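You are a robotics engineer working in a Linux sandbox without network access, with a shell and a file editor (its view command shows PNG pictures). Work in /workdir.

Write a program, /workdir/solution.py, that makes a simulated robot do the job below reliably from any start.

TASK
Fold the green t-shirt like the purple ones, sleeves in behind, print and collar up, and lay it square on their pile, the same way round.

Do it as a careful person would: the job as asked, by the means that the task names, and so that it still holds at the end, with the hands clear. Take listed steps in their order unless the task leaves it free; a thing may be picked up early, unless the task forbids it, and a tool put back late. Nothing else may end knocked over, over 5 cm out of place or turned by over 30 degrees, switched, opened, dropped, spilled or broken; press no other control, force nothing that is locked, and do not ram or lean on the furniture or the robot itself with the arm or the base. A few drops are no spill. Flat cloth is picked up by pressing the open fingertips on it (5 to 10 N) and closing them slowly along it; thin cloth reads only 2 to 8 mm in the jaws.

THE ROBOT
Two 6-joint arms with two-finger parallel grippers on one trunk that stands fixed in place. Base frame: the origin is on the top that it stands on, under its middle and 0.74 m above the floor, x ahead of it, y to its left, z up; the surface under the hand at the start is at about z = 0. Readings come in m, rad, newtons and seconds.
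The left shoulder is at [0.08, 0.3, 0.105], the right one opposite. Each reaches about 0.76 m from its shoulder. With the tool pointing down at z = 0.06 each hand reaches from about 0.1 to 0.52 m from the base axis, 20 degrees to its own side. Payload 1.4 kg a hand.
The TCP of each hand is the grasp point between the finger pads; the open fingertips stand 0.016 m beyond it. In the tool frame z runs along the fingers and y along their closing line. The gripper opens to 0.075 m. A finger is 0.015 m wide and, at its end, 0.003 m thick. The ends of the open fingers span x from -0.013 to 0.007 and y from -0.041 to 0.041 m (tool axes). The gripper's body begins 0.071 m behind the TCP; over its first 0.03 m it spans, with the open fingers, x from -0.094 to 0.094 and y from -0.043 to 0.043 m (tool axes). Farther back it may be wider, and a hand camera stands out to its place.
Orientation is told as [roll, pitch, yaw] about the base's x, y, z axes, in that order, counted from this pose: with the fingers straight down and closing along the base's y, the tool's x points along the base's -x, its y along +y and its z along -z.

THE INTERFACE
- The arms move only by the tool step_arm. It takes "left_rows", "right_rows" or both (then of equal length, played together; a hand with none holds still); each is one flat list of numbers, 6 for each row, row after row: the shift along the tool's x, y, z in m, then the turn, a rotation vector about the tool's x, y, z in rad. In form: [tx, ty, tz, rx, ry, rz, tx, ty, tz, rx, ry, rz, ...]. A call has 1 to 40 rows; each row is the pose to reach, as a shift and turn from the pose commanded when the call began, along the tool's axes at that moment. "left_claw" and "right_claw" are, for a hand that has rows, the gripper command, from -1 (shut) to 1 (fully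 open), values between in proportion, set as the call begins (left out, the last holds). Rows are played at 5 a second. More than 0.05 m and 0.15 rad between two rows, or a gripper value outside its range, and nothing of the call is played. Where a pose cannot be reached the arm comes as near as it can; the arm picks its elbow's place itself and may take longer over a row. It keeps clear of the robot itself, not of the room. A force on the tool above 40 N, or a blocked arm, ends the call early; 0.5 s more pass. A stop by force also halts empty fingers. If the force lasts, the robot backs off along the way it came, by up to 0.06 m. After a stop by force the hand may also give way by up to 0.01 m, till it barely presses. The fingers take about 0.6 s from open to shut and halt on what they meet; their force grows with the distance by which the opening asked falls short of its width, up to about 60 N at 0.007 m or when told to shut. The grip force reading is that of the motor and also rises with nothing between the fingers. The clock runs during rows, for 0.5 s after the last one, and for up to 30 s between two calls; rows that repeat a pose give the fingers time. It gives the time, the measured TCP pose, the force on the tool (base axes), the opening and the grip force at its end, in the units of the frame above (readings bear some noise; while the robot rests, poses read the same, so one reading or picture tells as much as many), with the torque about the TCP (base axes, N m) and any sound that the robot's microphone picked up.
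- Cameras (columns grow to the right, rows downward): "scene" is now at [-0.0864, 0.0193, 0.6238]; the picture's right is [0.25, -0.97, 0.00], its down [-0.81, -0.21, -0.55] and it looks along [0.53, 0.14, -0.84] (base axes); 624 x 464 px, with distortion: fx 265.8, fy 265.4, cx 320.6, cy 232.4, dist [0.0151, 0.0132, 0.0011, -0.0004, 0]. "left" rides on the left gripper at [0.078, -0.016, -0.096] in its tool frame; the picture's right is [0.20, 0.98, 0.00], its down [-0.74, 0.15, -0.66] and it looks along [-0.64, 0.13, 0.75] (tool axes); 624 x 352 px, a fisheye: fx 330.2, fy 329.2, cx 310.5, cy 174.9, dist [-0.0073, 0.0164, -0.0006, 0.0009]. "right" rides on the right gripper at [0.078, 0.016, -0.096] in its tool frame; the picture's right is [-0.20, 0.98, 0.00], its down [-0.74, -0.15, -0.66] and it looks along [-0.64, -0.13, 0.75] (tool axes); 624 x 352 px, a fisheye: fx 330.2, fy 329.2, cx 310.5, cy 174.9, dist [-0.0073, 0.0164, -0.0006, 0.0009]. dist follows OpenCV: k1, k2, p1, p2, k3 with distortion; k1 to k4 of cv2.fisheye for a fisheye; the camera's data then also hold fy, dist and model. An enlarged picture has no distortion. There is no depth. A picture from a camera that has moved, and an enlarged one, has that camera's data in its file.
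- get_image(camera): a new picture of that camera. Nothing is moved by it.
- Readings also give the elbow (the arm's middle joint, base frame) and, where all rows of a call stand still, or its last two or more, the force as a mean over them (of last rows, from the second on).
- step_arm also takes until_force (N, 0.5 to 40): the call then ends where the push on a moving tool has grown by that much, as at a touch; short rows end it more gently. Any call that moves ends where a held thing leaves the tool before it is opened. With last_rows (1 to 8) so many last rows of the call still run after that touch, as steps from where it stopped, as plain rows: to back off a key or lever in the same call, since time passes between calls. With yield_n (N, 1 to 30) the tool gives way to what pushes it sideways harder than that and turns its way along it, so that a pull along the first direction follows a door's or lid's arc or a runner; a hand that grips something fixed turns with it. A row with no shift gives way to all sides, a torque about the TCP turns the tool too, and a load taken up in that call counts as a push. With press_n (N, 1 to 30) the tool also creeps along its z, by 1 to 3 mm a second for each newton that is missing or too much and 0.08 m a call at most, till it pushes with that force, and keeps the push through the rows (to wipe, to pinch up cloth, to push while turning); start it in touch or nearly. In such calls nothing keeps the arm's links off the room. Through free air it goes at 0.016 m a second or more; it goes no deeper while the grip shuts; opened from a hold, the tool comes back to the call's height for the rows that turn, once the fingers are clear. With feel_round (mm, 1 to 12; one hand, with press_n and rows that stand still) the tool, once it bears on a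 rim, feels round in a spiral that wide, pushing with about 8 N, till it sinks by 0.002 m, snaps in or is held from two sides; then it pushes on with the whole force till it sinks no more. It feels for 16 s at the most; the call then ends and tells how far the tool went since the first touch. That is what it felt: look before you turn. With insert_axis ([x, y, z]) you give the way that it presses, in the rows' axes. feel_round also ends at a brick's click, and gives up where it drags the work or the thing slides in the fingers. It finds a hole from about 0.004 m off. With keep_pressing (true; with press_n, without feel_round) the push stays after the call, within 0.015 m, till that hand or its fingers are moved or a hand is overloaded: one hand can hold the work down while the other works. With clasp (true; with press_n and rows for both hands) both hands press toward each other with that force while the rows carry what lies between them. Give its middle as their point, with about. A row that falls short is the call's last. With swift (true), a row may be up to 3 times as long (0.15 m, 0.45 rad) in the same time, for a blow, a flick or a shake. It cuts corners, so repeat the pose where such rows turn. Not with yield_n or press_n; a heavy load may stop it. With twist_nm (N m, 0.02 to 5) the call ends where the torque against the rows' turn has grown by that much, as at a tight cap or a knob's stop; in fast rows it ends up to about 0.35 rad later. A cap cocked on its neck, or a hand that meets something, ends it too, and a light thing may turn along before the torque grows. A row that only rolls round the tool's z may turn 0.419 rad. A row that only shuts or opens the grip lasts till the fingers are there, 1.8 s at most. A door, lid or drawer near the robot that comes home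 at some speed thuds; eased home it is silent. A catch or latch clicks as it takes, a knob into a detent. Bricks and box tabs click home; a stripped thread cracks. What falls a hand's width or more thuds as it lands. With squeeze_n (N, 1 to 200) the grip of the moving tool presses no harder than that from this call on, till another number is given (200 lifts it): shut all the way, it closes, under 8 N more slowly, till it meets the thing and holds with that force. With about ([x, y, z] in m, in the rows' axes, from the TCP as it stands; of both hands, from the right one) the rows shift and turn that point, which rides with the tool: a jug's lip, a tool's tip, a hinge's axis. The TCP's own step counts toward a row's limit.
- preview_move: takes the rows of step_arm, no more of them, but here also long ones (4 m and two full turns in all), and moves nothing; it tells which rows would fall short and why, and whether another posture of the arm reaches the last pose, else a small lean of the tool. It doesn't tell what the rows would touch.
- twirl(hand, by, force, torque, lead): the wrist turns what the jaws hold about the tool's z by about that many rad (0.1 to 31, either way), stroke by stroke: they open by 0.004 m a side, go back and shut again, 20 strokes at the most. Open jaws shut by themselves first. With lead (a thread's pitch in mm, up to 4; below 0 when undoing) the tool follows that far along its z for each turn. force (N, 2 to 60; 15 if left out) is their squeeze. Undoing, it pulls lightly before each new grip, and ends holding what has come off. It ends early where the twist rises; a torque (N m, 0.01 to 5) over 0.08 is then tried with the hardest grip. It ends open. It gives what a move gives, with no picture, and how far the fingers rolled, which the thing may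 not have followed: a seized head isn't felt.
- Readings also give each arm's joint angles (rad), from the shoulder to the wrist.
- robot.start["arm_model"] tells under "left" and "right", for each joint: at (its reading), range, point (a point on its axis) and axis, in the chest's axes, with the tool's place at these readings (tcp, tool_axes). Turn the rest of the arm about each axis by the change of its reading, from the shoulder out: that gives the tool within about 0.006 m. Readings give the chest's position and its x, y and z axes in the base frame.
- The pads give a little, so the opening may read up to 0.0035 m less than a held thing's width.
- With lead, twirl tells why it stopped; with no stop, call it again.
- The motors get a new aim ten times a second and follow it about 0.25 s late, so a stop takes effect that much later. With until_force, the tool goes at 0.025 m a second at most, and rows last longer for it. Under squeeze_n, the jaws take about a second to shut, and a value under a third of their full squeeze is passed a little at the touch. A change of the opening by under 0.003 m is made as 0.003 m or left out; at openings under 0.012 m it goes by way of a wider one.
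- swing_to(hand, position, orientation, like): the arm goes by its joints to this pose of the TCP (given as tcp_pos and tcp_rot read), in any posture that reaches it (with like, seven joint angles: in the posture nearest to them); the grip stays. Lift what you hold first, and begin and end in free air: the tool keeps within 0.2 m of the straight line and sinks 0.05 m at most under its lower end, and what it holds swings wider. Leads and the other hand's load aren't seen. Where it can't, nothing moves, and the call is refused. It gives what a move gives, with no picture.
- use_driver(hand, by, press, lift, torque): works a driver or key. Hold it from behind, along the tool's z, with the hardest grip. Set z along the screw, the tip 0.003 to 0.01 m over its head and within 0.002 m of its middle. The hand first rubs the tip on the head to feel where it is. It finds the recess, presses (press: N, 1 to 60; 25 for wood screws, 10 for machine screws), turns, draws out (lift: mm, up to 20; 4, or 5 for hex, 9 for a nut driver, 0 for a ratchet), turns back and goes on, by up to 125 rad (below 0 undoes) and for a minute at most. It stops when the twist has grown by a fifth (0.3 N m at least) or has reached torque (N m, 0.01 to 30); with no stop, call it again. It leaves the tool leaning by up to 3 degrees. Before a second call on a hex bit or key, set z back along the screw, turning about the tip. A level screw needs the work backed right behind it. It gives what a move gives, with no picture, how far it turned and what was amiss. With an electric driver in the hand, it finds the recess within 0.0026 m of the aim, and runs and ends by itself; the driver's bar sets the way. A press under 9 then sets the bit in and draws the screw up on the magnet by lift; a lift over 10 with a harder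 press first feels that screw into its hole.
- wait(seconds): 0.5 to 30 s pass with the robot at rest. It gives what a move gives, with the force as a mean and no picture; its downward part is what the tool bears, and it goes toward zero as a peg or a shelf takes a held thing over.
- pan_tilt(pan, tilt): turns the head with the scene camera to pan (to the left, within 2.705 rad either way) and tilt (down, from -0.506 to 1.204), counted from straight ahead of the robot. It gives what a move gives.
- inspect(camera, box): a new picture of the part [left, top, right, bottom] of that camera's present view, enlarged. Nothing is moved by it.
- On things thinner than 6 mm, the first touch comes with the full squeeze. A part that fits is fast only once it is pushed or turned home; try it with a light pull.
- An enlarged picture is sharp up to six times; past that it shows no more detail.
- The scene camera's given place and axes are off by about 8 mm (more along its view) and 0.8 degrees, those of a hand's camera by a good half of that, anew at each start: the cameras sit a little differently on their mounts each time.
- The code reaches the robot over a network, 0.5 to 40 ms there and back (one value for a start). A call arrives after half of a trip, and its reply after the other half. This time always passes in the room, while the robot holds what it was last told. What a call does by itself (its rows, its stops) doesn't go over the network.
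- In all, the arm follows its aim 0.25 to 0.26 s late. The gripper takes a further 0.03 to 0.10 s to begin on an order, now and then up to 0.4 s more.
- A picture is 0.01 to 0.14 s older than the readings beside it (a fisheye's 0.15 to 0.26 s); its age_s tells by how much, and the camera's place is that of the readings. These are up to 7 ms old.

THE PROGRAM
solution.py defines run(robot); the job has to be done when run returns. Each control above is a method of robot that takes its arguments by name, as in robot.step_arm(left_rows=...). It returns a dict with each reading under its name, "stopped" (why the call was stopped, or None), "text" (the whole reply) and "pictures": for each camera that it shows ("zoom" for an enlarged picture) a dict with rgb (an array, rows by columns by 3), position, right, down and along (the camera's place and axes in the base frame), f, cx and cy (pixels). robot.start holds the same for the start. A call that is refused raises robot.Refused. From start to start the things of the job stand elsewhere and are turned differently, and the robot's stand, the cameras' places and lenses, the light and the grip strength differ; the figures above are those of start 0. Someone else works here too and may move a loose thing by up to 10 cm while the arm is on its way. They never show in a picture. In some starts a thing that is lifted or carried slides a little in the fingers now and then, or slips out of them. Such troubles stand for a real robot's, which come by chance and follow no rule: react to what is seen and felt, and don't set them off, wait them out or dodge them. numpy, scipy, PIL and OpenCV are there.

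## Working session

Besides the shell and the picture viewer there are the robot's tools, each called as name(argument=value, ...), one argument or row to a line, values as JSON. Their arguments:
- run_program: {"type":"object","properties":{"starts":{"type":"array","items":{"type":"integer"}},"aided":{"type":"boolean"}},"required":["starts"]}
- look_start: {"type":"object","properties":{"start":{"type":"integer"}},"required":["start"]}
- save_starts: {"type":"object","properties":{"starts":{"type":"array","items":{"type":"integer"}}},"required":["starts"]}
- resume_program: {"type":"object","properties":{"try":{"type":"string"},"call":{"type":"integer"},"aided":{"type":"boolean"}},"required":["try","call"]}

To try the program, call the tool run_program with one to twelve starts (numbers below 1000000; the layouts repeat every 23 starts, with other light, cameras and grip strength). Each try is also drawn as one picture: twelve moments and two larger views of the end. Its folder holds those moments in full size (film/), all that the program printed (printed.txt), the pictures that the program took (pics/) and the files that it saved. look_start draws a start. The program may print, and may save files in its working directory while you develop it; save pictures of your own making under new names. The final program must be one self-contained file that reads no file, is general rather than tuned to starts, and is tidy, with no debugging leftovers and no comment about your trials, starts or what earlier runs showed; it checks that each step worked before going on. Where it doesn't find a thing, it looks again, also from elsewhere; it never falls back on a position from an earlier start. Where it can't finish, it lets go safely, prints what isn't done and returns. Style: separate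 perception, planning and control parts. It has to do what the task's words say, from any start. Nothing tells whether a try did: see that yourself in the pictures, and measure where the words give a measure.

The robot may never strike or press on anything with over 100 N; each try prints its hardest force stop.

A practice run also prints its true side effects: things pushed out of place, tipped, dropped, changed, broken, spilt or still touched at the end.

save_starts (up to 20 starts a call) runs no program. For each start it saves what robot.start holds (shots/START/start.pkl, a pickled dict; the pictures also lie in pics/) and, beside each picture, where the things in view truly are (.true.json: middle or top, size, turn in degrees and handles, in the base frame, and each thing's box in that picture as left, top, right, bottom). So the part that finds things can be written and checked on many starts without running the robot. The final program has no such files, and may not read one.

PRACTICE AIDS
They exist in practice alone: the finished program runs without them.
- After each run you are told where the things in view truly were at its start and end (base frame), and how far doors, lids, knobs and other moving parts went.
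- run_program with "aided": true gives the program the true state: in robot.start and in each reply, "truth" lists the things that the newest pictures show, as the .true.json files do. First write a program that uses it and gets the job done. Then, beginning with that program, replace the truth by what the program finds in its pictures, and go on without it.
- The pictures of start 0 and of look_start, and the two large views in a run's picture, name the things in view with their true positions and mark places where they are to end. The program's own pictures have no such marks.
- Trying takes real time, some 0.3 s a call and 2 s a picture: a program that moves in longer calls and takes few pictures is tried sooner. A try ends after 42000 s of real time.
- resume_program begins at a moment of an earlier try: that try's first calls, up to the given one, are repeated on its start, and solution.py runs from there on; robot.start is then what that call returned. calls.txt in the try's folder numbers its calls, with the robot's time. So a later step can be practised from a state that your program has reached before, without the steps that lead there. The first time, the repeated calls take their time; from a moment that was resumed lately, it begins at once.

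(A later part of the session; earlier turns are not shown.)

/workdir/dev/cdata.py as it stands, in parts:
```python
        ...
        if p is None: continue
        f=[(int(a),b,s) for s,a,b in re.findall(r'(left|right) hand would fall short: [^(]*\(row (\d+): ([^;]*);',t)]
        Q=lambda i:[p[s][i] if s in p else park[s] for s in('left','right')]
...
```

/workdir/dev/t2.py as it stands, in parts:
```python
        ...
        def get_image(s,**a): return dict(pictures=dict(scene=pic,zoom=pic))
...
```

View /workdir/runs/084_start3020/film.png

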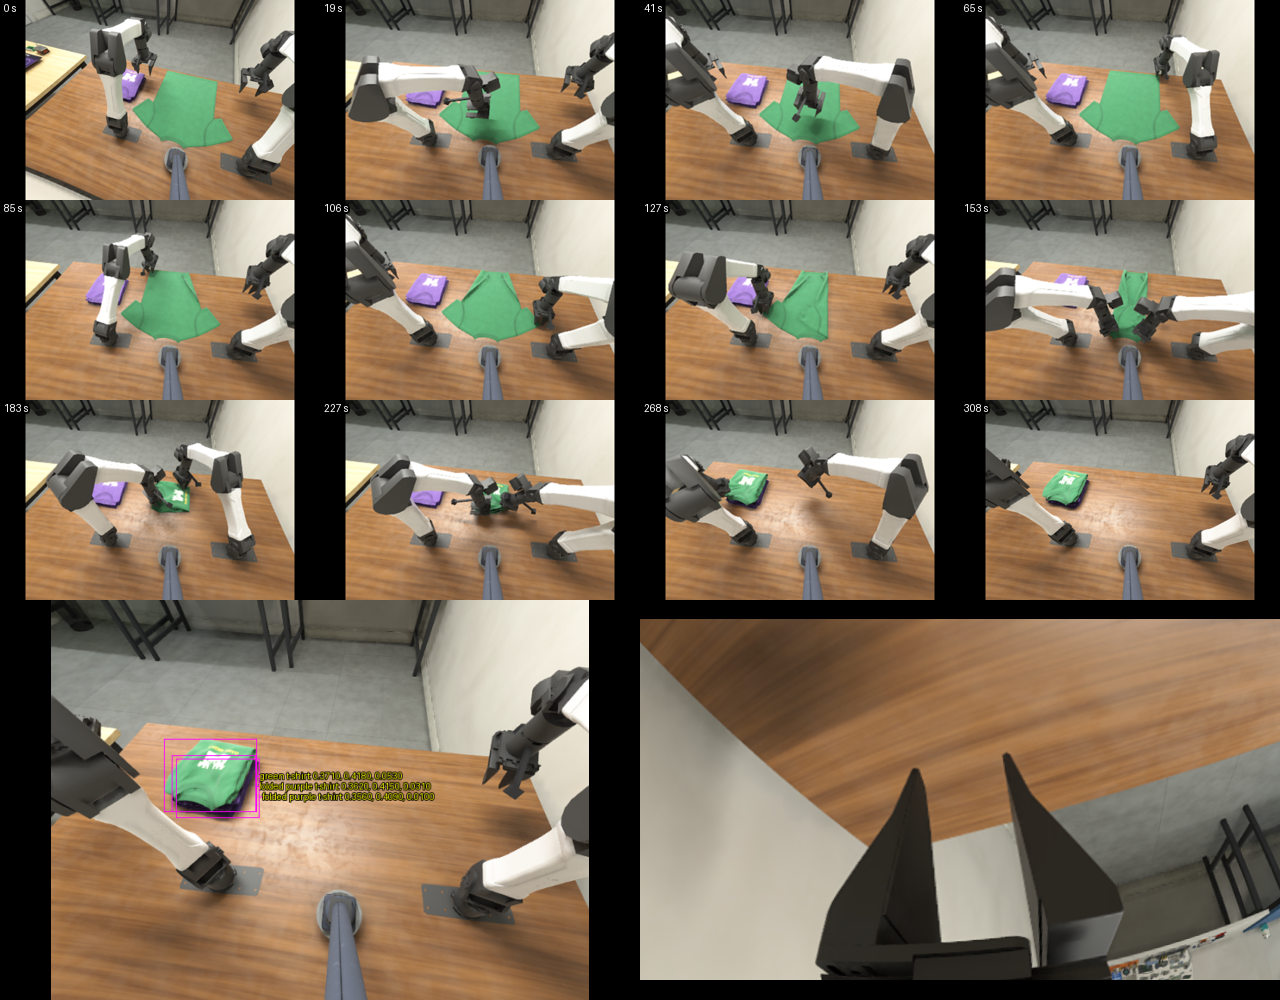

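```bash
cd /workdir/dev; ls ../runs/084_start3020/film; cat src/3_planning.py; cat coll.py | head -60
```

```text
00_0s.png
01_19s.png
02_41s.png
03_65s.png
04_85s.png
05_106s.png
06_127s.png
07_153s.png
08_183s.png
09_227s.png
10_268s.png
11_308s.png
# ---------------------------------------------------------------------------------------------------- planning

PARK = {"left": pose([0.30, 0.50, 0.16], 0.7, 0.25, 0.7), "right": pose([0.33, -0.38, 0.12], -0.25, 0.2, -0.25)}
ASIDE = {s: pose([0.0, sign * 0.74, 0.1], sign * 1.2) for s, sign in SIGN.items()}
OFF_THE_PILE = pose([0.22, 0.58, 0.18], 0.3, 0.25, 1.0)
TAUT = 0.005  # by how much each of two hands pulls the cloth between them
HAND = np.array([(x, sign * y, z) for x, y, z in ((0.094, 0.03, -0.09), (0, 0.043, -0.071), (-0.094, 0.043, -0.071))
                 for sign in (1, -1)]) - TIP  # the corners of the hand's body, from the fingertips

# A flap is folded over a crease that meets the hem at FOLD_LINE and leans outward from there. It is pinched a little
# aside of its corner, which lies at (u, v) and points toward an angle, and it is let go at a height above the table.
# For each side: how far it is first lifted, how much cloth the roll of its fold takes, and its pull toward the hem.
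Flap = namedtuple("Flap", "name lean u v toward aside tilt height sides")
FLAPS = (Flap("hem corner", lean=rad(15), u=0.478, v=0.177, toward=rad(45), aside=-0.011, tilt=0.25, height=0.009,
              sides={"left": (0.015, 0.001, 0.003), "right": (0.038, 0.014, 0.012)}),
         Flap("sleeve", lean=0.0, u=0.106, v=0.275, toward=rad(104), aside=0.004, tilt=-0.05, height=0.008,
              sides={"left": (0.0, 0.013, -0.02), "right": (0.0, 0.013, -0.014)}))


def viewpoints(shirt, chain):
    """Poses of very different turns, within an arm's reach, from which its camera sees the flat shirt's edge."""
    sign = np.sign(shirt.local(chain.point[0])[1])
    for u, v, z, yaw, tilt, toward in ((0.13, 0.3, 0.16, -45, 0.1, -45), (0.11, -0.02, 0.1, 10, 0.0, 0),
                                       (0.13, 0.08, 0.08, -90, 0.15, -60), (0.21, 0.15, 0.2, -90, 0.3, 90),
                                       (0.39, 0.07, 0.08, -150, 0.3, -30), (0.31, 0.2, 0.24, -90, 0.5, 0)):
        p = pose(shirt.at(u, sign * v, z), shirt.yaw + sign * rad(yaw), tilt, shirt.yaw + sign * rad(toward))
        while chain.radius(p) > (0.51 if chain.nearest(p)[2] < 0.3 else 0.38):
            p = shifted(p, -0.01 * unit(chain.bearing(p)))
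        yield p


class Grasp:
    """A pinch at a corner: the inner finger presses on the cloth, and the outer one sweeps the edge up against it.

    find(view, near) gives the corner's place; the inner finger stands inset from that, and the outer one a span
    farther toward the azimuth out.
    """

    def __init__(self, find, corner, inset, out, span, thickness):
        self.find, self.corner, self.inset = find, corner, inset
        self.out, self.span, self.thickness = out, span, thickness
        self.direction, self.turn = unit(out), np.zeros(3)

    def at(self, height=0.0):
        """The hand's pose with its lowest fingertip at a height."""
        p = np.r_[self.corner + self.inset + self.direction * self.span / 2, self.turn]
        return shifted(p, (height + tip_drop(tool_axes(p), self.span)) * UP)

    def miss(self, point):
        """How far a point is off the grasp; across the closing line that matters less."""
        return np.linalg.norm(Frame(self.at(), azimuth(self.direction)).local(point) * [1.0, 0.45])


def hand_clearance(p, pile):
    points = p[:3] + HAND @ tool_axes(p).T
    return (points[:, 2] - np.where(pile.beyond(points) < 0.022, PILE_TOP + CLOTH, 0.0)).min()


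def off_the_foot(chain, path):
    """A path's poses, leant where need be so that the hand's camera keeps off the foot of its own arm."""
    def room(p):
        return chain.radius(p[:3] + tool_axes(p) @ HAND[:2].mean(axis=0))

    for p in path:
        while room(p) < min(0.095, room(path[0])) and np.linalg.norm(p[4:]) < 0.6:
            p = np.r_[p[:4], p[4:] - 0.02 * unit(chain.bearing(p))[:2]]
        yield p


def orient(arm, grasp, near_yaw, near_tilt, pile, least_tilt=-0.64, flip=0.0):
    """Give a grasp the turn of the hand, nearest to a wished one, with which the arm gets there with room to spare."""
    chain, outward = arm.chain, unit(arm.chain.bearing(grasp.corner))
    square = near_yaw + wrap(2 * (grasp.out + RIGHT_ANGLE - near_yaw)) / 2
    options = product(np.arange(-4, 5) * 0.13, np.arange(least_tilt, 0.85, 0.08), (0.018, 0.008, 0.0))
    for skew, tilt, room in sorted(options, key=lambda o: 2 * abs(o[0]) + abs(o[1] - near_tilt) - 5 * math.sqrt(o[2])):
        yaw, grasp.direction = square + skew, unit(grasp.out + skew)
        outer_finger_lower = rot(0.06 * np.cross(UP, grasp.direction))
        axes = outer_finger_lower @ tool_axes(pose(grasp.corner, yaw + flip, tilt, yaw))
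        grasp.turn = to_pose(grasp.corner, axes, yaw + flip)[3:]
        if hand_clearance(grasp.at(), pile) < 0.008:
            continue
        q, _, turned = chain.nearest(shifted(grasp.at(), 0.008 * outward))
        if turned > 0.02 or q[2] < chain.LEAST_ELBOW + 0.1:
            continue
        way = [chain.nearest(shifted(grasp.at(h), -room * unit(0.0)), q)[0] for h in (0.07, 0.03, 0.0)]
        if arm.reaches([*np.linspace(arm.sent, way[0], 4)[1:-1], *way, arm.pushing(way[-1], 6)]):
            log("orient", arm.side, mm(grasp.at()[:3]), "yaw %.0f skew %.2f tilt %.2f" % (math.degrees(yaw), skew, tilt))  #D
            return grasp
    raise Trouble(f"the {arm.side} hand doesn't reach the cloth")


def arch(start, end, height, soft=0.012):
    """Poses that carry an edge over a fold line and set it down straight."""
    t = np.linspace(0, math.pi, 2 * max(6, int(30 * np.linalg.norm((end - start)[:3]))) + 1)[1:]
    c, s = np.cos(t), np.abs(np.sin(t))
    pointed = (np.abs(c) ** 1.4 + s ** 1.4) ** (-1 / 1.4)
    across = np.outer((1 - pointed * c) / 2, (end - start)[:3] + soft * UP)
    up = np.outer((height - soft / 2) * pointed * s, UP)
    points = np.vstack([start[:3] + across + up, np.linspace(end[:3] + soft * UP, end[:3], 4)])
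    return list(np.c_[points, np.linspace(start[3:], end[3:], len(points) + 1)[1:]])


class FlapFold:
    """How one flap of the flat shirt is pinched and carried over."""

    def __init__(self, shirt, flap, side):
        self.shirt, self.flap, self.sign = shirt, flap, SIGN[side]
        self.lift, roll, self.pull = flap.sides[side]
        self.crease = Frame(shirt.at(SHIRT_LENGTH, self.sign * (FOLD_LINE + roll)), shirt.yaw - self.sign * flap.lean)
        self.corner, self.outward = shirt.at(flap.u, self.sign * flap.v), self.sign * self.crease.v

    def grasp(self, view, attempt):
        find = partial(TopView.tip, toward=self.shirt.yaw + self.sign * self.flap.toward)
        inset = self.flap.aside * self.crease.u - (0.026 + 0.006 * attempt) * self.outward
        return Grasp(find, find(view, self.corner - 0.04 * self.outward, radius=0.11), inset,
                     azimuth(self.outward), 0.035 + 0.003 * attempt, 0.002)

    def path(self, start, seen_corner, underlay):
        """From a pose that holds the corner to its mirror image, which lies on cloth of a thickness."""
        u, v = self.crease.local(self.corner + start[:3] - seen_corner)
        end = self.crease.at(u + self.pull, -v, start[2] + self.flap.height + underlay)
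        end += np.clip(seen_corner - self.corner, -0.012, 0.012)
        rise = list(np.linspace(start, shifted(start, self.lift * (UP - 0.1 * self.outward)), 3)[1:])
        return rise + arch(rise[-1], pose(end, self.crease.yaw, self.flap.tilt + 0.05, self.shirt.yaw), 0.95 * abs(v))

    def done(self, outline):
        u = self.crease.local(self.corner)[0]
        return Shape(outline, self.crease).side(min(u, -0.05), self.sign) < 0.03


def turning_place(pile):
    """The place nearest to the middle between the arms at which a packet has room to turn beside the pile."""
    place = np.array([0.33, 0.0, 0.0])
    while pile.beyond([place])[0] < 0.195:
        place += (0.0007, -math.copysign(0.002, pile.o[1] + 0.05), 0.0)
    return place


def on_diagonal(packet, angle):
    """Both hands on that diagonal of a packet which keeps them on their own sides while they turn it by an angle."""
    diagonal = wrap(4 * (packet.yaw + angle / 2 - rad(45))) / 4 + RIGHT_ANGLE - angle / 2
    return {s: pose(packet.o + sign * 0.1 * unit(diagonal), diagonal - RIGHT_ANGLE, -sign * 0.15, diagonal)
            for s, sign in SIGN.items()}


def turning(p, centre, to, angle):
    """Poses that turn a hand about an upright axis while that axis moves to another place."""
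    n = max(1, math.ceil(abs(angle) / 0.11), math.ceil(np.linalg.norm(to - centre) / 0.01))
    path = []
    for t in np.arange(1, n + 1) / n:
        R = rot(angle * t * UP)
        path.append(np.r_[centre + (to - centre) * t + R @ (p[:3] - centre), p[3] + angle * t, R[:2, :2] @ p[4:]])
    return path


def pats(packet, z):
    """Poses that press a packet along both sides, from its collar to its fold."""
    return [pose(packet.at(u, v * (-1) ** row, z), packet.yaw, 0.1, packet.yaw)
            for row, u in enumerate((-0.075, -0.02, 0.035, 0.095)) for v in (0.065, -0.065)]


def alongside(pile, strip, chain):
    """The place for a strip next to the pile, with its collar clear of an arm's foot."""
    u, v = pile.local(strip.o)
    place = pile.moved(u, math.copysign(0.235, v))
    while chain.radius(place.o) < 0.1:
        place = place.moved(0.002, 0)
    return place


class HalfFold:
    """How both hands pinch the strip's shoulders, peel them up and lay them on its hem."""
    FIRST_TWIST, LAST_TWIST, HEIGHT = rad(145), rad(35), 0.105

    def __init__(self, strip, arms):
        self.strip, self.arms = strip, arms
        self.flips = {}  # half a turn for a hand whose wrist doesn't twist that far
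        for s, sign in SIGN.items():
            turn = strip.yaw - sign * self.FIRST_TWIST - arms[s].chain.bearing(strip.at(0.03, sign * 0.08))
            self.flips[s] = -math.copysign(math.pi, turn) if abs(turn) > rad(135) else 0.0

    def hands(self, frame, half, u, z, twist, tilt, inward):
        """Both hands across a frame, each the mirror image of the other: twisted and leaning toward the middle."""
        return {s: pose(frame.at(u, sign * half, z), frame.yaw - sign * twist + self.flips[s],
                        tilt, frame.yaw - sign * inward) for s, sign in SIGN.items()}

    def ready(self):
        return self.hands(self.strip, 0.13, 0.17, 0.1, rad(110), 0.5, rad(110))

    def grasp(self, side, view, pile, attempt):
        strip, sign = self.strip, SIGN[side]
        yaw = strip.yaw - sign * self.FIRST_TWIST
        out = yaw - sign * RIGHT_ANGLE
        find, bite = partial(TopView.tip, toward=out), 0.029 + 0.003 * attempt
        grasp = Grasp(find, find(view, strip.at(0.01, sign * FOLD_LINE)), -bite * unit(out), out, 0.046, 0.006)
        return orient(self.arms[side], grasp, yaw, 0.56, pile, least_tilt=0.4, flip=self.flips[side])

    def peel(self, v, half):
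        keys = ((0.04, 0.035, rad(135), 0.56, rad(140)), (0.075, 0.07, rad(100), 0.52, rad(125)),
                (0.13, self.HEIGHT, rad(65), 0.45, rad(115)), (0.25, self.HEIGHT, self.LAST_TWIST, 0.45, rad(95)))
        return [self.hands(self.strip.moved(0, v), half + TAUT, *key) for key in keys]

    def lay(self, hem, held, v, half):
        """For hands that took the strip at (held, v), twice half apart."""
        frame, end = hem.moved(0, v / 2 - 0.004), -0.02 - held / 2
        keys = ((-0.13, self.HEIGHT, 0.45, 1.2), (end - 0.02, 0.07, 0.5, 0.9),
                (end + 0.01, 0.045, 0.5, 0.8), (end, 0.024, 0.5, 0.8))
        return [self.hands(frame, half + TAUT, u, z, self.LAST_TWIST, *lean) for u, z, *lean in keys]

    def sweeps(self):
        return {s: 0.025 * unit(self.strip.yaw + sign * (RIGHT_ANGLE - self.LAST_TWIST)) for s, sign in SIGN.items()}


def pitched(frame, side, point, pitch, splay, twist=RIGHT_ANGLE):
    """A hand that closes along a frame's u, leans toward the other hand by splay and along u by pitch."""
    yaw = frame.yaw - SIGN[side] * twist
    return to_pose(point, rot(-pitch * frame.v) @ tool_axes(pose(point, yaw, splay, yaw)), yaw)


class Load:
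    """The folded shirt as both hands hold it by its open end."""
    PITCH = 0.12  # of the fingers as they take it

    def __init__(self, right_chain, packet, u, v, half):
        self.right_chain, self.u, self.v, self.half = right_chain, u, v, half + TAUT
        self.length, self.width = packet.length / 2 - u, packet.width
        self.slant = 0.065  # how much more cloth hangs from the right hand, as a share of the hands' distance

    def hands(self, frame, u, z, left, right):
        """The hands' poses that hold it square across a frame.

        Where the right arm falls short they are drawn back and toward it, and slant so that the fold stays in line.
        """
        rise = np.clip((z - PILE_TOP - 0.02) / (self.length - 0.05), 0.0, 1.0)
        for back in np.arange(0.0, 0.1, 0.002):
            v, slant = self.v - 0.7 * back, self.slant - 2.8 * back
            stagger = slant * self.half * (rise * UP - math.sqrt(1 - rise ** 2) * frame.u)
            p = pitched(frame, "right", frame.at(u - back, v - self.half, z) + stagger, *right)
            if self.right_chain.nearest(p)[1] < 0.0015:
                point = frame.at(u - max(0.0, back - 0.02), v + self.half, z) - stagger
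                return {"left": pitched(frame, "left", point, *left), "right": p}
        raise NotDone("the right hand doesn't reach the pile")


class Drape:
    """How a load's hanging fold is set down at the pile's far edge, and its held end is drawn to the near edge."""
    FAR, LOW, TWIST = 0.105, PILE_TOP + 0.022, rad(70)
    # the pitch, splay and twist of the left and of the right hand
    STEEP = (1.2, 0.3), (1.2, 0.85)
    SLOPING = (1.0, 0.2, TWIST), (1.1, 0.85)
    FLAT = (0.5, 0.12, TWIST), (0.85, 0.85)

    def __init__(self, pile, load):
        self.pile, self.key = pile, partial(load.hands, pile)
        self.high, self.near = PILE_TOP + load.length, 0.11 - load.length

    def bring(self):
        return self.key(0.02, self.high + 0.04, *self.STEEP), self.key(self.FAR, self.high + 0.025, *self.STEEP)

    def touch(self):
        return self.key(self.FAR, self.high - 0.025, *self.STEEP)

    def midway(self):
        return self.key((self.FAR + self.near) / 2, (self.high + self.LOW) / 2 + 0.02, *self.SLOPING)

    def laid(self, back=0.0):
        return self.key(self.near - back, self.LOW, *self.FLAT)

    def lay(self):
        return self.midway(), self.key(self.near + 0.008, self.LOW + 0.03, *self.FLAT), self.laid()

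    def undo(self):
        return self.midway(), self.key(self.FAR - 0.02, self.high, *self.STEEP)

    def leave(self, places):
        """Poses that draw the opened fingers out of the cloth, from the hands' places, and lift them."""
        pile, keys = self.pile, []
        for share, height in ((0.1, 0.0), (1.0, 0.0), (1.2, 0.03), (1.0, 0.08)):
            left, right = (np.r_[place[:2], self.LOW + height] for place in places)
            left, right = left - share * 0.04 * pile.u, right - share * (0.035 * pile.u + 0.02 * pile.v)
            keys.append({s: pitched(pile, s, point, pitch - 0.3 * share, *rest)
                         for s, point, (pitch, *rest) in zip(SIDES, (left, right), self.FLAT)})
        return keys

    def right_hand_away(self):
        return {"right": pose([0.35, self.pile.o[1] - 0.4, 0.16], 1.0, 0.5, 0.7)}


import numpy as np, pickle, re
from kin0 import *
def frames(c, q):
    p, R, a, o = c.forward(q)
    def fr(org, x, y):
        x = x - y * (x @ y); x = x / np.linalg.norm(x); return np.c_[x, y, np.cross(x, y), org]
    z = np.array([0, 0, 1.0])
    return np.array([fr(np.r_[o[0][:2], 0], np.cross(a[1], z), a[1]), fr(o[1], o[2] - o[1], a[1]), fr(o[2], o[3] - o[2], a[2]), fr(o[3], a[4], a[3]), fr(o[5], a[4], np.cross(a[5], a[4])), np.c_[R, p]])
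def segdist(p0, p1, q0, q1):
    d1, d2, r = p1 - p0, q1 - q0, p0 - q0
    dot = lambda a, b: (a * b).sum(-1)
    a, e, f, c, b = dot(d1, d1) + 1e-9, dot(d2, d2) + 1e-9, dot(d2, r), dot(d1, r), dot(d1, d2)
    s = np.clip((b * f - c * e) / (a * e - b * b + 1e-12), 0, 1)
    t = np.clip((b * s + f) / e, 0, 1); s = np.clip((b * t - c) / a, 0, 1)
    return np.linalg.norm(r + d1 * s[..., None] - d2 * t[..., None], axis=-1)
def world(Fr, link, caps, mirror):
    c = caps[:, :6].reshape(-1, 2, 3) * [1, mirror, 1]
    T = Fr[:, link]
    return np.einsum('nkij,kej->nkei', T[..., :3], c) + T[:, :, None, :, 3]
```

```bash
cd /workdir/dev; cat src/1_geometry.py; cat dbg.py; cat var.py
```

```text
"""Fold the green t-shirt like the purple ones and lay it square on their pile.

The shirt lies face down. Its hem corners and sleeves are folded in, and its collar half is peeled over onto its hem
half. The packet is turned on the table to face like the pile; both hands lift it by its open end and drape it there,
and one pats it smooth.
"""
import math
import re
from collections import namedtuple
from contextlib import suppress
from functools import partial
from itertools import product

import cv2
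import numpy as np
from scipy.optimize import least_squares
from scipy.spatial import cKDTree
from scipy.spatial.transform import Rotation
LOG = open("log.txt", "w", buffering=1)  #D
def log(*a): print(*a, file=LOG)  #D
def mm(x): return np.round(np.asarray(x) * 1000).astype(int).tolist()  #D

# ---------------------------------------------------------------------------------------------------- geometry

SIDES = ("left", "right")
SIGN = {"left": 1, "right": -1}
RIGHT_ANGLE = math.pi / 2
UP = np.array([0.0, 0.0, 1.0])
DOWN = np.diag([-1.0, 1.0, -1.0])  # the tool's axes with the fingers straight down
TIP = np.array([-0.003, 0.0, 0.016])  # the fingertips in the tool frame
rad = math.radians


class Trouble(Exception):
    """A move or a look went wrong; the step may be tried again."""


class NotDone(Exception):
    """A step can't be finished."""


def unit(angle):
    return np.array([math.cos(angle), math.sin(angle), 0.0])


def azimuth(vector):
    return math.atan2(vector[1], vector[0])


def wrap(angle):
    return (angle + math.pi) % (2 * math.pi) - math.pi


def rot(vector):
    return cv2.Rodrigues(np.asarray(vector, float))[0]


def rotvec(R):
    return Rotation.from_matrix(R).as_rotvec()


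def pose(point, yaw, tilt=0.0, toward=0.0):
    """A hand's pose: the fingertips' place, the yaw, and how far the fingers lean toward x and y."""
    return np.r_[point, yaw, tilt * unit(toward)[:2]]


def shifted(p, by):
    return np.r_[p[:3] + by, p[3:]]


def tool_axes(p):
    return rot([p[5], -p[4], 0]) @ rot(p[3] * UP) @ DOWN


def to_pose(point, R, near_yaw):
    p = pose(point, near_yaw, math.acos(np.clip(-R[2, 2], -1, 1)), azimuth(R[:, 2]))
    p[3] -= azimuth(tool_axes(p).T @ R[:, 0])
    return p


def tip_drop(R, gap):
    """How far the lowest corner of the fingertips lies below their middle."""
    return np.abs(R[2, :2]) @ [0.01, gap / 2]


class Frame:
    """A place on the table: u runs away from the collar, v to the left of that."""

    def __init__(self, origin, yaw):
        self.o, self.yaw = np.r_[origin[:2], 0.0], yaw
        self.u, self.v = unit(yaw), unit(yaw + RIGHT_ANGLE)

    def at(self, u, v, z=0.0):
        return self.o + u * self.u + v * self.v + z * UP

    def moved(self, u, v):
        return Frame(self.at(u, v), self.yaw)

    def local(self, points):
        d = np.asarray(points, float)[..., :2] - self.o[:2]
        return np.stack([d @ self.u[:2], d @ self.v[:2]], -1)


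class Chain:
    """The kinematics of one arm, up to the fingertips."""
    LEAST_ELBOW = 0.5

    def __init__(self, model, chest):
        self.live = [i for i, a in enumerate(model["axis"]) if np.linalg.norm(a) > 0.5]
        self.at, self.range, self.axis, self.point = (
            np.array([model[key][i] for i in self.live], float) for key in ("at", "range", "axis", "point"))
        self.axis /= np.linalg.norm(self.axis, axis=1)[:, None]
        self.point += chest
        self.tool = Rotation.from_matrix(np.array(model["tool_axes"]).T).as_matrix()
        self.tip = np.array(model["tcp"]) + chest + self.tool @ TIP
        self.error = np.zeros(9)  # of the six joints' readings, and of the arm's place

    def forward(self, q, error=None):
        """The fingertips' place, the tool's axes, and how each joint shifts and turns them."""
        error = self.error if error is None else error
        R, t = np.eye(3), error[6:]
        axes, points = [], []
        for a, p, d in zip(self.axis, self.point, q + error[:6] - self.at):
            axes.append(R @ a)
            points.append(R @ p + t)
            turn = rot(a * d)
            t = t + R @ (p - turn @ p)
            R = R @ turn
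        tip = R @ self.tip + t
        return tip, R @ self.tool, np.cross(axes, tip - np.array(points)), np.array(axes)

    def tcp(self, q):
        """The pose that the robot itself takes its tool to have."""
        p, R = self.forward(q, np.zeros(9))[:2]
        return p - R @ TIP, R

    def bearing(self, point):
        return azimuth(point[:3] - self.point[0])

    def radius(self, point):
        return np.linalg.norm(point[:2] - self.point[0, :2])

    def place(self, bearing, radius, z):
        return np.r_[(self.point[0] + radius * unit(bearing))[:2], z]

    def rough_yaw(self, q):
        return q[[0, 5]] @ self.axis[[0, 5], 2]

    def nearest(self, goal, q=None):
        """Joint angles for a pose, its place before its turn, and the distance and angle by which they miss it."""
        if q is None:
            q = self.at.copy()
            q[[0, 5]] = np.diff([0, self.bearing(goal), goal[3]]) * self.axis[[0, 5], 2]
        lo, hi = self.range[:, 0] + 0.06, self.range[:, 1] - 0.06
        lo[2] = self.LEAST_ELBOW
        q, wanted = np.clip(q, lo, hi), tool_axes(goal)
        for _ in range(60):
            p, R, shifts, turns = self.forward(q)
            off, turned = goal[:3] - p, rotvec(wanted @ R.T)
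            J = np.vstack([shifts.T, 0.02 * turns.T])
            while True:
                dq = np.linalg.solve(J.T @ J + 2e-5 * np.eye(6), J.T @ np.r_[off, 0.02 * turned])
                stuck = ((q <= lo) & (dq < 0)) | ((q >= hi) & (dq > 0))
                if not stuck.any():
                    break
                J[:, stuck] = 0
            step = np.abs(dq).max()
            if step < 3e-4:
                break
            q = np.clip(q + dq * min(1, 0.3 / step), lo, hi)
        return q, np.linalg.norm(off), np.linalg.norm(turned)



import sys, traceback
NECKS = [(0.088,0.047),(0.106,0.025),(0.093,-0.005),(0.077,0.047),(0.081,-0.033),(0.101,0.018),(0.084,0.036),(0.081,0.028),(0.092,0.043),(0.094,0.024),(0.144,-0.384),(0.102,-0.05),(0.087,-0.013),(0.084,0.043),(0.075,-0.033),(0.094,0.059),(0.094,0.014),(0.093,-0.028),(0.087,0.073),(0.088,-0.01),(0.088,0.063),(0.078,-0.027),(0.099,0.03)]
TAG = [None]
def stack():
    f, out = sys._getframe(1), []
    while f: out.append(f.f_code.co_name); f = f.f_back
    return out[:out.index("perform")] if "perform" in out else out[:out.index("run")]
def where(): return TAG[0] or stack()[-1]
def looked(reply):
    T = reply.get("truth", []); t = [t for t in T if "green" in t["name"]]
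    t = t[0] if t else dict(own_corners=[], neck=0, top_z=0, lies_open=0, centre=0)
    log("LOOK", "pile" if "see_pile" in stack() else where(), "own", mm(t["own_corners"]), "neck", t["neck"], "top", t["top_z"], "open", t["lies_open"], "centre", t["centre"], "size", t.get("size"),
        "purple", [(mm(t["centre"][:2]), t["yaw"] - 90) for t in T if "purple" in t["name"]])
def peek(job, tag):
    if tag in V.get("peek", ""): TAG[0] = tag; job.head.picture(); TAG[0] = None
def widths(S):
    try: return [(mm(S.side(u, 1)), mm(S.side(u, -1))) for u in np.arange(0.04, 0.48, 0.07)]
    except Trouble: return None
def played(rig, r, aims):
    extra = [l for l in r['text'].split('\n') if not (l.startswith(('left_', 'right_', 'chest', 'head', 'clock')) or 'joints allow' in l)]
    names = [n for n in stack() if n not in ("play", "played", "follow", "move")] or ["-"]
    log(" ", names[-1], names[0], 't=%.1f' % r['clock'], r['stopped'] or '', *['| %s %s F %s gap %.4f' % (s[0], mm(rig.arms[s].pos), r[s + '_ft_force'], r[s + '_finger_gap']) for s in aims], *extra)
real_run = run
def run(robot):
    t = [t for t in robot.start.get("truth", []) if "green" in t["name"]]
    k = int(np.argmin([np.linalg.norm(np.array(t[0]["neck"][:2]) - x) for x in NECKS])) if t else None
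    if k is not None: V.update(variant(k))
    log("V", k, V)
    try: real_run(robot)
    except Exception as e: log(traceback.format_exc()); print("ERR", repr(e)[:120])

def overhead(job):
    import pickle
    job.rig.move({"left": np.r_[job.pile.at(0, 0, 0.26), -RIGHT_ANGLE, 0.62, 0.7]}, gap=0.004); job.rig.rest()
    pic = job.hands["left"].picture(); r = job.robot.get_image(camera="left")
    pickle.dump(dict(pic=pic, pile=(job.pile.o, job.pile.yaw), truth=r.get("truth")), open("over.pkl", "wb"))
    job.rig.move({"left": pose([0.22, 0.58, 0.18], 0.3, 0.25, 1.0)})
V = dict(peek="hang")
def variant(k): return dict()
```

View /workdir/runs/084_start3020/film/10_268s.png

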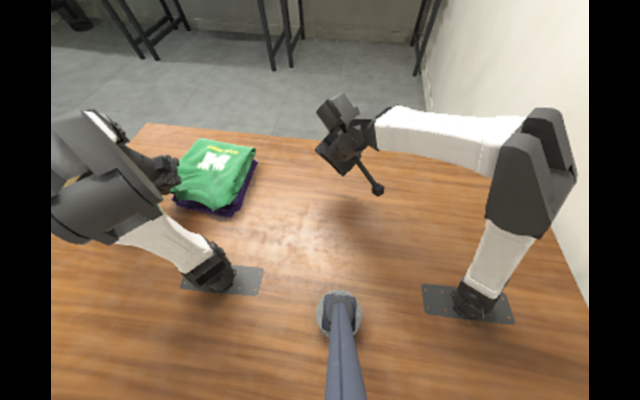

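```bash
cd /workdir; cat > solution.py <<'E'
def run(robot):
    print(robot.start["text"][:1800])
    robot.get_image(camera="scene"); robot.get_image(camera="left")
E
```

```text
(no output)
```

resume_program(
  try="084_start3020",
  call=208,
)

```text
start 3020: the program ran to its end; ended at 270 s after 2 calls; force stops 1, the hardest at 60 N; side effects: night pile is still touched; night tee is still touched; picture: runs/085_start3020/film.png
truly, at the start (base frame, m): green t-shirt middle [0.304, 0.017, 0.002], its own corners (two of the hem, then the upper outer ends) [[0.573, 0.187, 0.002], [0.555, -0.177, 0.003], [0.164, -0.251, 0.003], [0.191, 0.298, 0.003]], the middle of its top edge [0.081, 0.028, 0.002], 100% lying open; folded purple t-shirt middle [0.362, 0.417, 0.031], turned 87.0 degrees; folded purple t-shirt middle [0.356, 0.411, 0.01], turned 84.0 degrees
truly, at the end (base frame, m): green t-shirt middle [0.371, 0.418, 0.051], its own corners (two of the hem, then the upper outer ends) [[0.266, 0.389, 0.048], [0.287, 0.471, 0.048], [0.343, 0.381, 0.061], [0.409, 0.372, 0.043]], the middle of its top edge [0.256, 0.438, 0.042], 27% lying open; folded purple t-shirt middle [0.362, 0.415, 0.027], turned 86.0 degrees; folded purple t-shirt middle [0.356, 0.409, 0.009], turned 84.0 degrees
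clock: 269.6
left_tcp_pos: [0.2758, 0.5282, 0.0567]
left_tcp_rot: [0.29, -0.154, -1.155]
left_ft_force: [-0.1, -0.6, -1.0]
left_wrist_torque: [-0.08, 0.02, 0.06]
left_finger_gap: 0.0144
left_finger_force: 0.9
left_joint angles: [-0.815, -0.051, 0.0, 2.166, 0.812, 1.323, -1.922]
left_elbow: [0.0642, 0.3051, 0.3688]
right_tcp_pos: [0.3698, 0.0012, 0.0685]
right_tcp_rot: [-0.265, -0.549, 1.056]
right_ft_force: [-1.7, -0.8, -1.4]
right_wrist_torque: [-0.03, -0.06, -0.01]
right_finger_gap: 0.0234
right_finger_force: 0.1
right_joint angles: [0.848, 0.279, 0.0, 1.808, 0.466, 1.724, -0.178]
right_elbow: [0.1211, -0.231, 0.3591]
left joints allow a turn about the tool's z of: [0.0, -4.189]
right joints allow a turn about the tool's z of: [2.269, -1.92]
chest position: [-0.0, -0.0, 0.105]
chest axes: [[1.0, 0.0, 0.0001], [0.0, 1.0, 0.0], [-0.0001, 0.0, 1.0]]
head pan, tilt: [0.101, 1.0]
stops so far: 1, the hardest at 60 N
stopped in row 4 (left hand): the force on the tool passed its limit at 60 N (the readings are from after the stop); the commanded pose is now the measured one
```

```bash
cd /workdir/dev; cp old/final084.py ../solution.py; for s in 3012 3013 3014 3015 3016 3017 3018 3019 3020 3021 3022; do echo -n "$s: "; awk '{d=$2-p; p=$2; a[NR]=sprintf("%s%.1f", substr($4,1,2), d)} END{for(i=NR-40;i<=NR-24;i++) printf "%s ", a[i]; print ""}' ../runs/084_start$s/calls.txt; done; ls ../runs/085_start3020/pics ../runs/085_start3020/film
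```

```text
3012: st4.7 st1.2 st3.0 in0.1 st3.0 st1.9 st1.2 st3.4 in0.1 st1.3 st2.2 st2.4 st3.3 in0.0 st1.8 st1.3 st1.2 
3013: st4.8 st1.4 st3.0 in0.0 st3.7 st2.0 st1.5 st2.9 in0.0 st1.4 st2.4 st2.1 st3.6 in0.0 st2.3 st1.3 st1.1 
3014: st1.4 in0.1 in0.0 st2.7 wa1.6 st4.2 st1.1 st2.9 in0.0 st1.4 st2.1 st2.5 st3.2 in0.0 st1.8 st1.3 st1.1 
3015: st1.3 in0.0 in0.1 st2.6 wa1.5 st3.7 st1.2 st2.9 in0.0 st0.8 st2.5 st2.4 st3.5 in0.0 st1.6 st1.4 st1.1 
3016: st1.8 st1.1 st3.2 in0.0 st3.1 st1.9 st1.3 st3.2 in0.0 st1.3 st2.2 st2.2 st3.7 in0.1 st1.8 st1.4 st1.1 
3017: st1.9 st1.2 st3.1 in0.0 st3.2 st2.0 st1.1 st3.6 in0.0 st1.3 st2.3 st2.4 st3.5 in0.0 st1.6 st1.3 st1.2 
3018: st1.4 in0.0 in0.1 st2.6 wa1.5 st4.2 st1.3 st3.0 in0.0 st1.4 st2.3 st2.2 st3.6 in0.0 st2.0 st1.4 st1.1 
3019: st1.7 st1.4 st3.3 in0.1 st3.2 st1.9 st1.2 st3.4 in0.0 st1.3 st2.1 st2.2 st3.5 in0.1 st2.2 st1.3 st1.4 
3020: st1.7 st1.2 st3.1 in0.1 st1.1 st1.2 st2.3 st1.2 st1.1 st1.4 sw1.4 sw1.2 st0.9 in0.1 st1.6 st1.4 st1.1 
3021: st4.4 st1.5 st3.2 in0.0 st3.0 st1.9 st1.3 st3.1 in0.0 st0.8 st2.1 st2.1 st3.3 in0.0 st1.5 st1.3 st1.4 
3022: st1.9 in0.0 in0.1 st2.6 wa1.5 st4.2 st1.1 st3.2 in0.0 st0.8 st2.2 st2.3 st3.6 in0.0 st1.8 st1.4 st1.1 
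../runs/085_start3020/film:
00_0s.png
01_19s.png
02_41s.png
03_60s.png
04_80s.png
05_100s.png
06_127s.png
07_153s.png
08_183s.png
09_215s.png
10_255s.png
11_270s.png

../runs/085_start3020/pics:
242_scene.json
242_scene.png
243_left.json
243_left.png
```

View /workdir/runs/085_start3020/film.png

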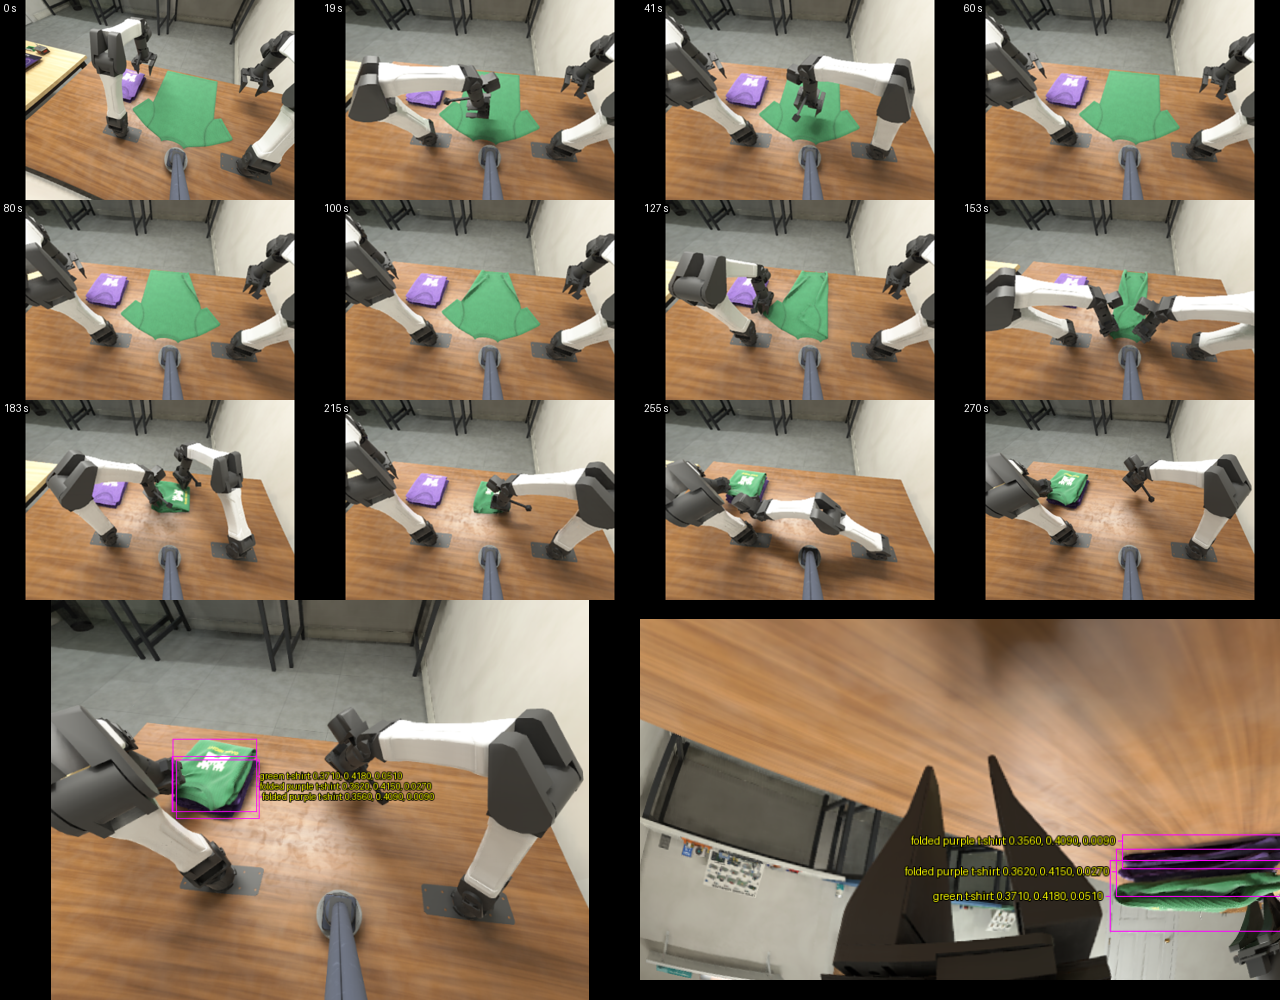

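```bash
cd /workdir/runs; cat */log.txt 2>/dev/null | grep -E '^  ' | sed -E 's/\| [lr] \[[^]]*\] F \[[^]]*\] gap [0-9.-]+//g; s/t=[0-9.]+//' | sed -E 's/^ +[a-z_]+ [a-z_<>-]+ //' | sed -E 's/-?[0-9]+(\.[0-9]+)?/N/g; s/ +/ /g' | sort | uniq -c | sort -rn | cut -c1-330 | head -50
```

```text
  13365  
   1121 [N N N] Ndeg
    721 [N. N. N.] [N. N. N.]
    554 [N. N. N.] [ N. N. N.]
    470 [ N N N] Ndeg
    379 [ N. N. N.] [N. N. N.]
    354 [N. N. N.] [ N. N. N.] r [N. N. N.] [N. N. N.]
    187 [ N. N. N.] [ N. N. N.]
    164 [N N N] Ndeg r [N N N] Ndeg
    150  stops so far: N, the hardest at N N
    147 [ N. N. N.] [N. N. N.] r [N. N. N.] [N. N. N.]
    145 [N. N. N.] [N. N. N.] r [N. N. N.] [N. N. N.]
    141 [N. N. N.] [N. N. N.] r [N. N. N.] [ N. N. N.]
    129 [N. N N] Ndeg
    127 [N N N. ] Ndeg
    121 [N N. N] Ndeg
    118 [N. N. N.] [ N. N. N.] r [N. N. N.] [ N. N. N.]
    108 [ N. N. N.] [ N. N. N.] r [N. N. N.] [N. N. N.]
     93 [ N. N. N.] [ N. N. N.] r [ N. N. N.] [N. N. N.]
     81  File "solution.py", line N, in run
     66  ~~~~^^^^^^^
     66  try: main(robot)
     66  File "solution.py", line N, in main
     64 [ N N N] Ndeg r [N N N] Ndeg
     57 [N. N. N.] [ N. N. N.] r [ N. N. N.] [N. N. N.]
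     48 [ N. N N] Ndeg
     45 [ N N. N] Ndeg
     42  File "solution.py", line N, in pinch
     40 [N. N. N.] [N. N. N.] r [ N. N. N.] [N. N. N.]
     38 [ N N N. ] Ndeg
     37  File "solution.py", line N, in play
     35 [ N. N. N.] [N. N. N.] r [ N. N. N.] [N. N. N.]
     35  raise Blocked(r["stopped"] or tag + ": " + " ".join(extra)[N:N])
     35  File "solution.py", line N, in follow
     34  ~~~~~~~~~^^^^^^^^^^^^^^^^^^^^^^^^^^^^^^^^^^^^^^^^^^^^^^^^^^^^^^^^^^^^^^^^^^^^^^^^^^^^^^^^^^^^^^^^^^^^^^^^
     34  self.play({s: self.arms[s].aims(self.arms[s].joints(p), push) for s, p in paths.items()}, tag, **options)
     33 [ N. N. N.] [N. N. N.] r [N. N. N.] [ N. N. N.]
     29  ^^^^^^^^^^^^^^^^^^^^^^^^^^^^^
     28 [ N N N] Ndeg r [ N N N] Ndeg
     24 [N N N] Ndeg r [ N N N] Ndeg
     24 [ N. N. N.] [ N. N. N.] r [N. N. N.] [ N. N. N.]
     24  stopped in row N (right hand): the force on the tool passed its limit at N N (the readings are from after the stop); the commanded pose is now the measured one stops so far: N, the hardest at N N stopped in row N (right hand): the force on the tool passed its limit at N N (the readings are from after the stop); the comm
     23  if shut(g, grasps, tag, force): raise Blocked("empty " + tag)
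     21 [N N N] Ndeg r [N. N N] Ndeg
     21  ~~~~~~~~~~~^^^^^^^^^^^^^^^^^^^^^^^
     21  ~~~~~~~~^^^^^^^^^
     19 [N. N N] Ndeg r [N N N] Ndeg
     19  ~~~~~~^^^^^^
     19  File "solution.py", line N, in move
     19  File "solution.py", line N, in finish
```

```bash
cd /workdir/runs; cat */log.txt 2>/dev/null | grep -E 't=[0-9]' | grep -oE '(row [0-9]+|stopped|the [a-z]+ |sound|heard|left hand|right hand|fall|fell|short).*' | sed -E 's/-?[0-9]+(\.[0-9]+)?/N/g; s/ +/ /g; s/left|right/X/g; s/\| [lr] .*gap N//' | cut -c1-420 | sort | uniq -c | sort -rn | head -40
```

```text
    151 the hardest at N N
     38 X hand out of reach, approached as far as the arm can: row N (row N: the arm would meet the other arm; short by N m and N rad)
     36 stopped in row N (X hand): the force on the tool passed its limit at N N (the readings are from after the stop); the commanded pose is now the measured one  stops so far: N, the hardest at N N stopped in row N (X hand): the force on the tool passed its limit at N N (the readings are from after the stop); the commanded pose is now the measured one
     21 X hand out of reach, approached as far as the arm can: row N (row N: the arm would meet the robot's body; short by N m and N rad)
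     19 X hand out of reach, approached as far as the arm can: row N (row N: joint N at its end (N is at the shoulder); short by N m and N rad)
     11 X hand out of reach, approached as far as the arm can: row N (row N: the arm can't take that pose from this posture; short by N m and N rad)
      8 stopped in row N (X hand): the held thing X the tool; the commanded pose is now the measured one  stopped in row N (X hand): the held thing X the tool; the commanded pose is now the measured one
      3 X hand out of reach, approached as far as the arm can: row N (row N: the arm would meet the robot's body; short by N m and N rad) X hand out of reach, approached as far as the arm can: row N (row N: the arm would meet the robot's body; short by N m and N rad)
      3 X hand out of reach, approached as far as the arm can: row N (row N: the arm would meet the other arm; short by N m and N rad) X hand out of reach, approached as far as the arm can: row N (row N: the arm would meet the other arm; short by N m and N rad)
      2 X hand out of reach, approached as far as the arm can: row N (row N: joint N at its end (N is at the shoulder); short by N m and N rad) stops so far: N, the hardest at N N
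      2 X hand out of reach, approached as far as the arm can: row N (row N: joint N at its end (N is at the shoulder); short by N m and N rad) X hand out of reach, approached as far as the arm can: row N (row N: joint N at its end (N is at the shoulder); short by N m and N rad)
      1 the X forearm leant on something, up to N N
      1 stopped in row N (X hand): the held thing X the tool; the commanded pose is now the measured one  X hand out of reach, approached as far as the arm can: row N (row N: the arm would meet the robot's body; short by N m and N rad) stopped in row N (X hand): the held thing X the tool; the commanded pose is now the measured one
      1 stopped in row N (X hand): the arm was blocked (forearm on the other arm); the commanded pose is now the measured one  X hand out of reach, approached as far as the arm can: row N (row N: the arm would meet the other arm; short by N m and N rad) the X forearm leant on something, up to N N stops so far: N stopped in row N (X hand): the arm was blocked (forearm on the other arm); the commanded pose is now the measured 
      1 stopped in row N (X hand): the arm was blocked (arm near the robot's body); the commanded pose is now the measured one  stops so far: N stopped in row N (X hand): the arm was blocked (arm near the robot's body); the commanded pose is now the measured one
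      1 stopped in row N (X hand): the arm was blocked (arm near the other arm); the commanded pose is now the measured one  stops so far: N stopped in row N (X hand): the arm was blocked (arm near the other arm); the commanded pose is now the measured one
      1 X hand out of reach, approached as far as the arm can: row N (row N: the arm would meet the other arm; short by N m and N rad) the X upper arm leant on something, up to N N
      1 X hand out of reach, approached as far as the arm can: row N (row N: joint N at its end (N is at the shoulder); short by N m and N rad) X hand out of reach, approached as far as the arm can: row N (row N: the arm can't take that pose from this posture; short by N m and N rad)
```

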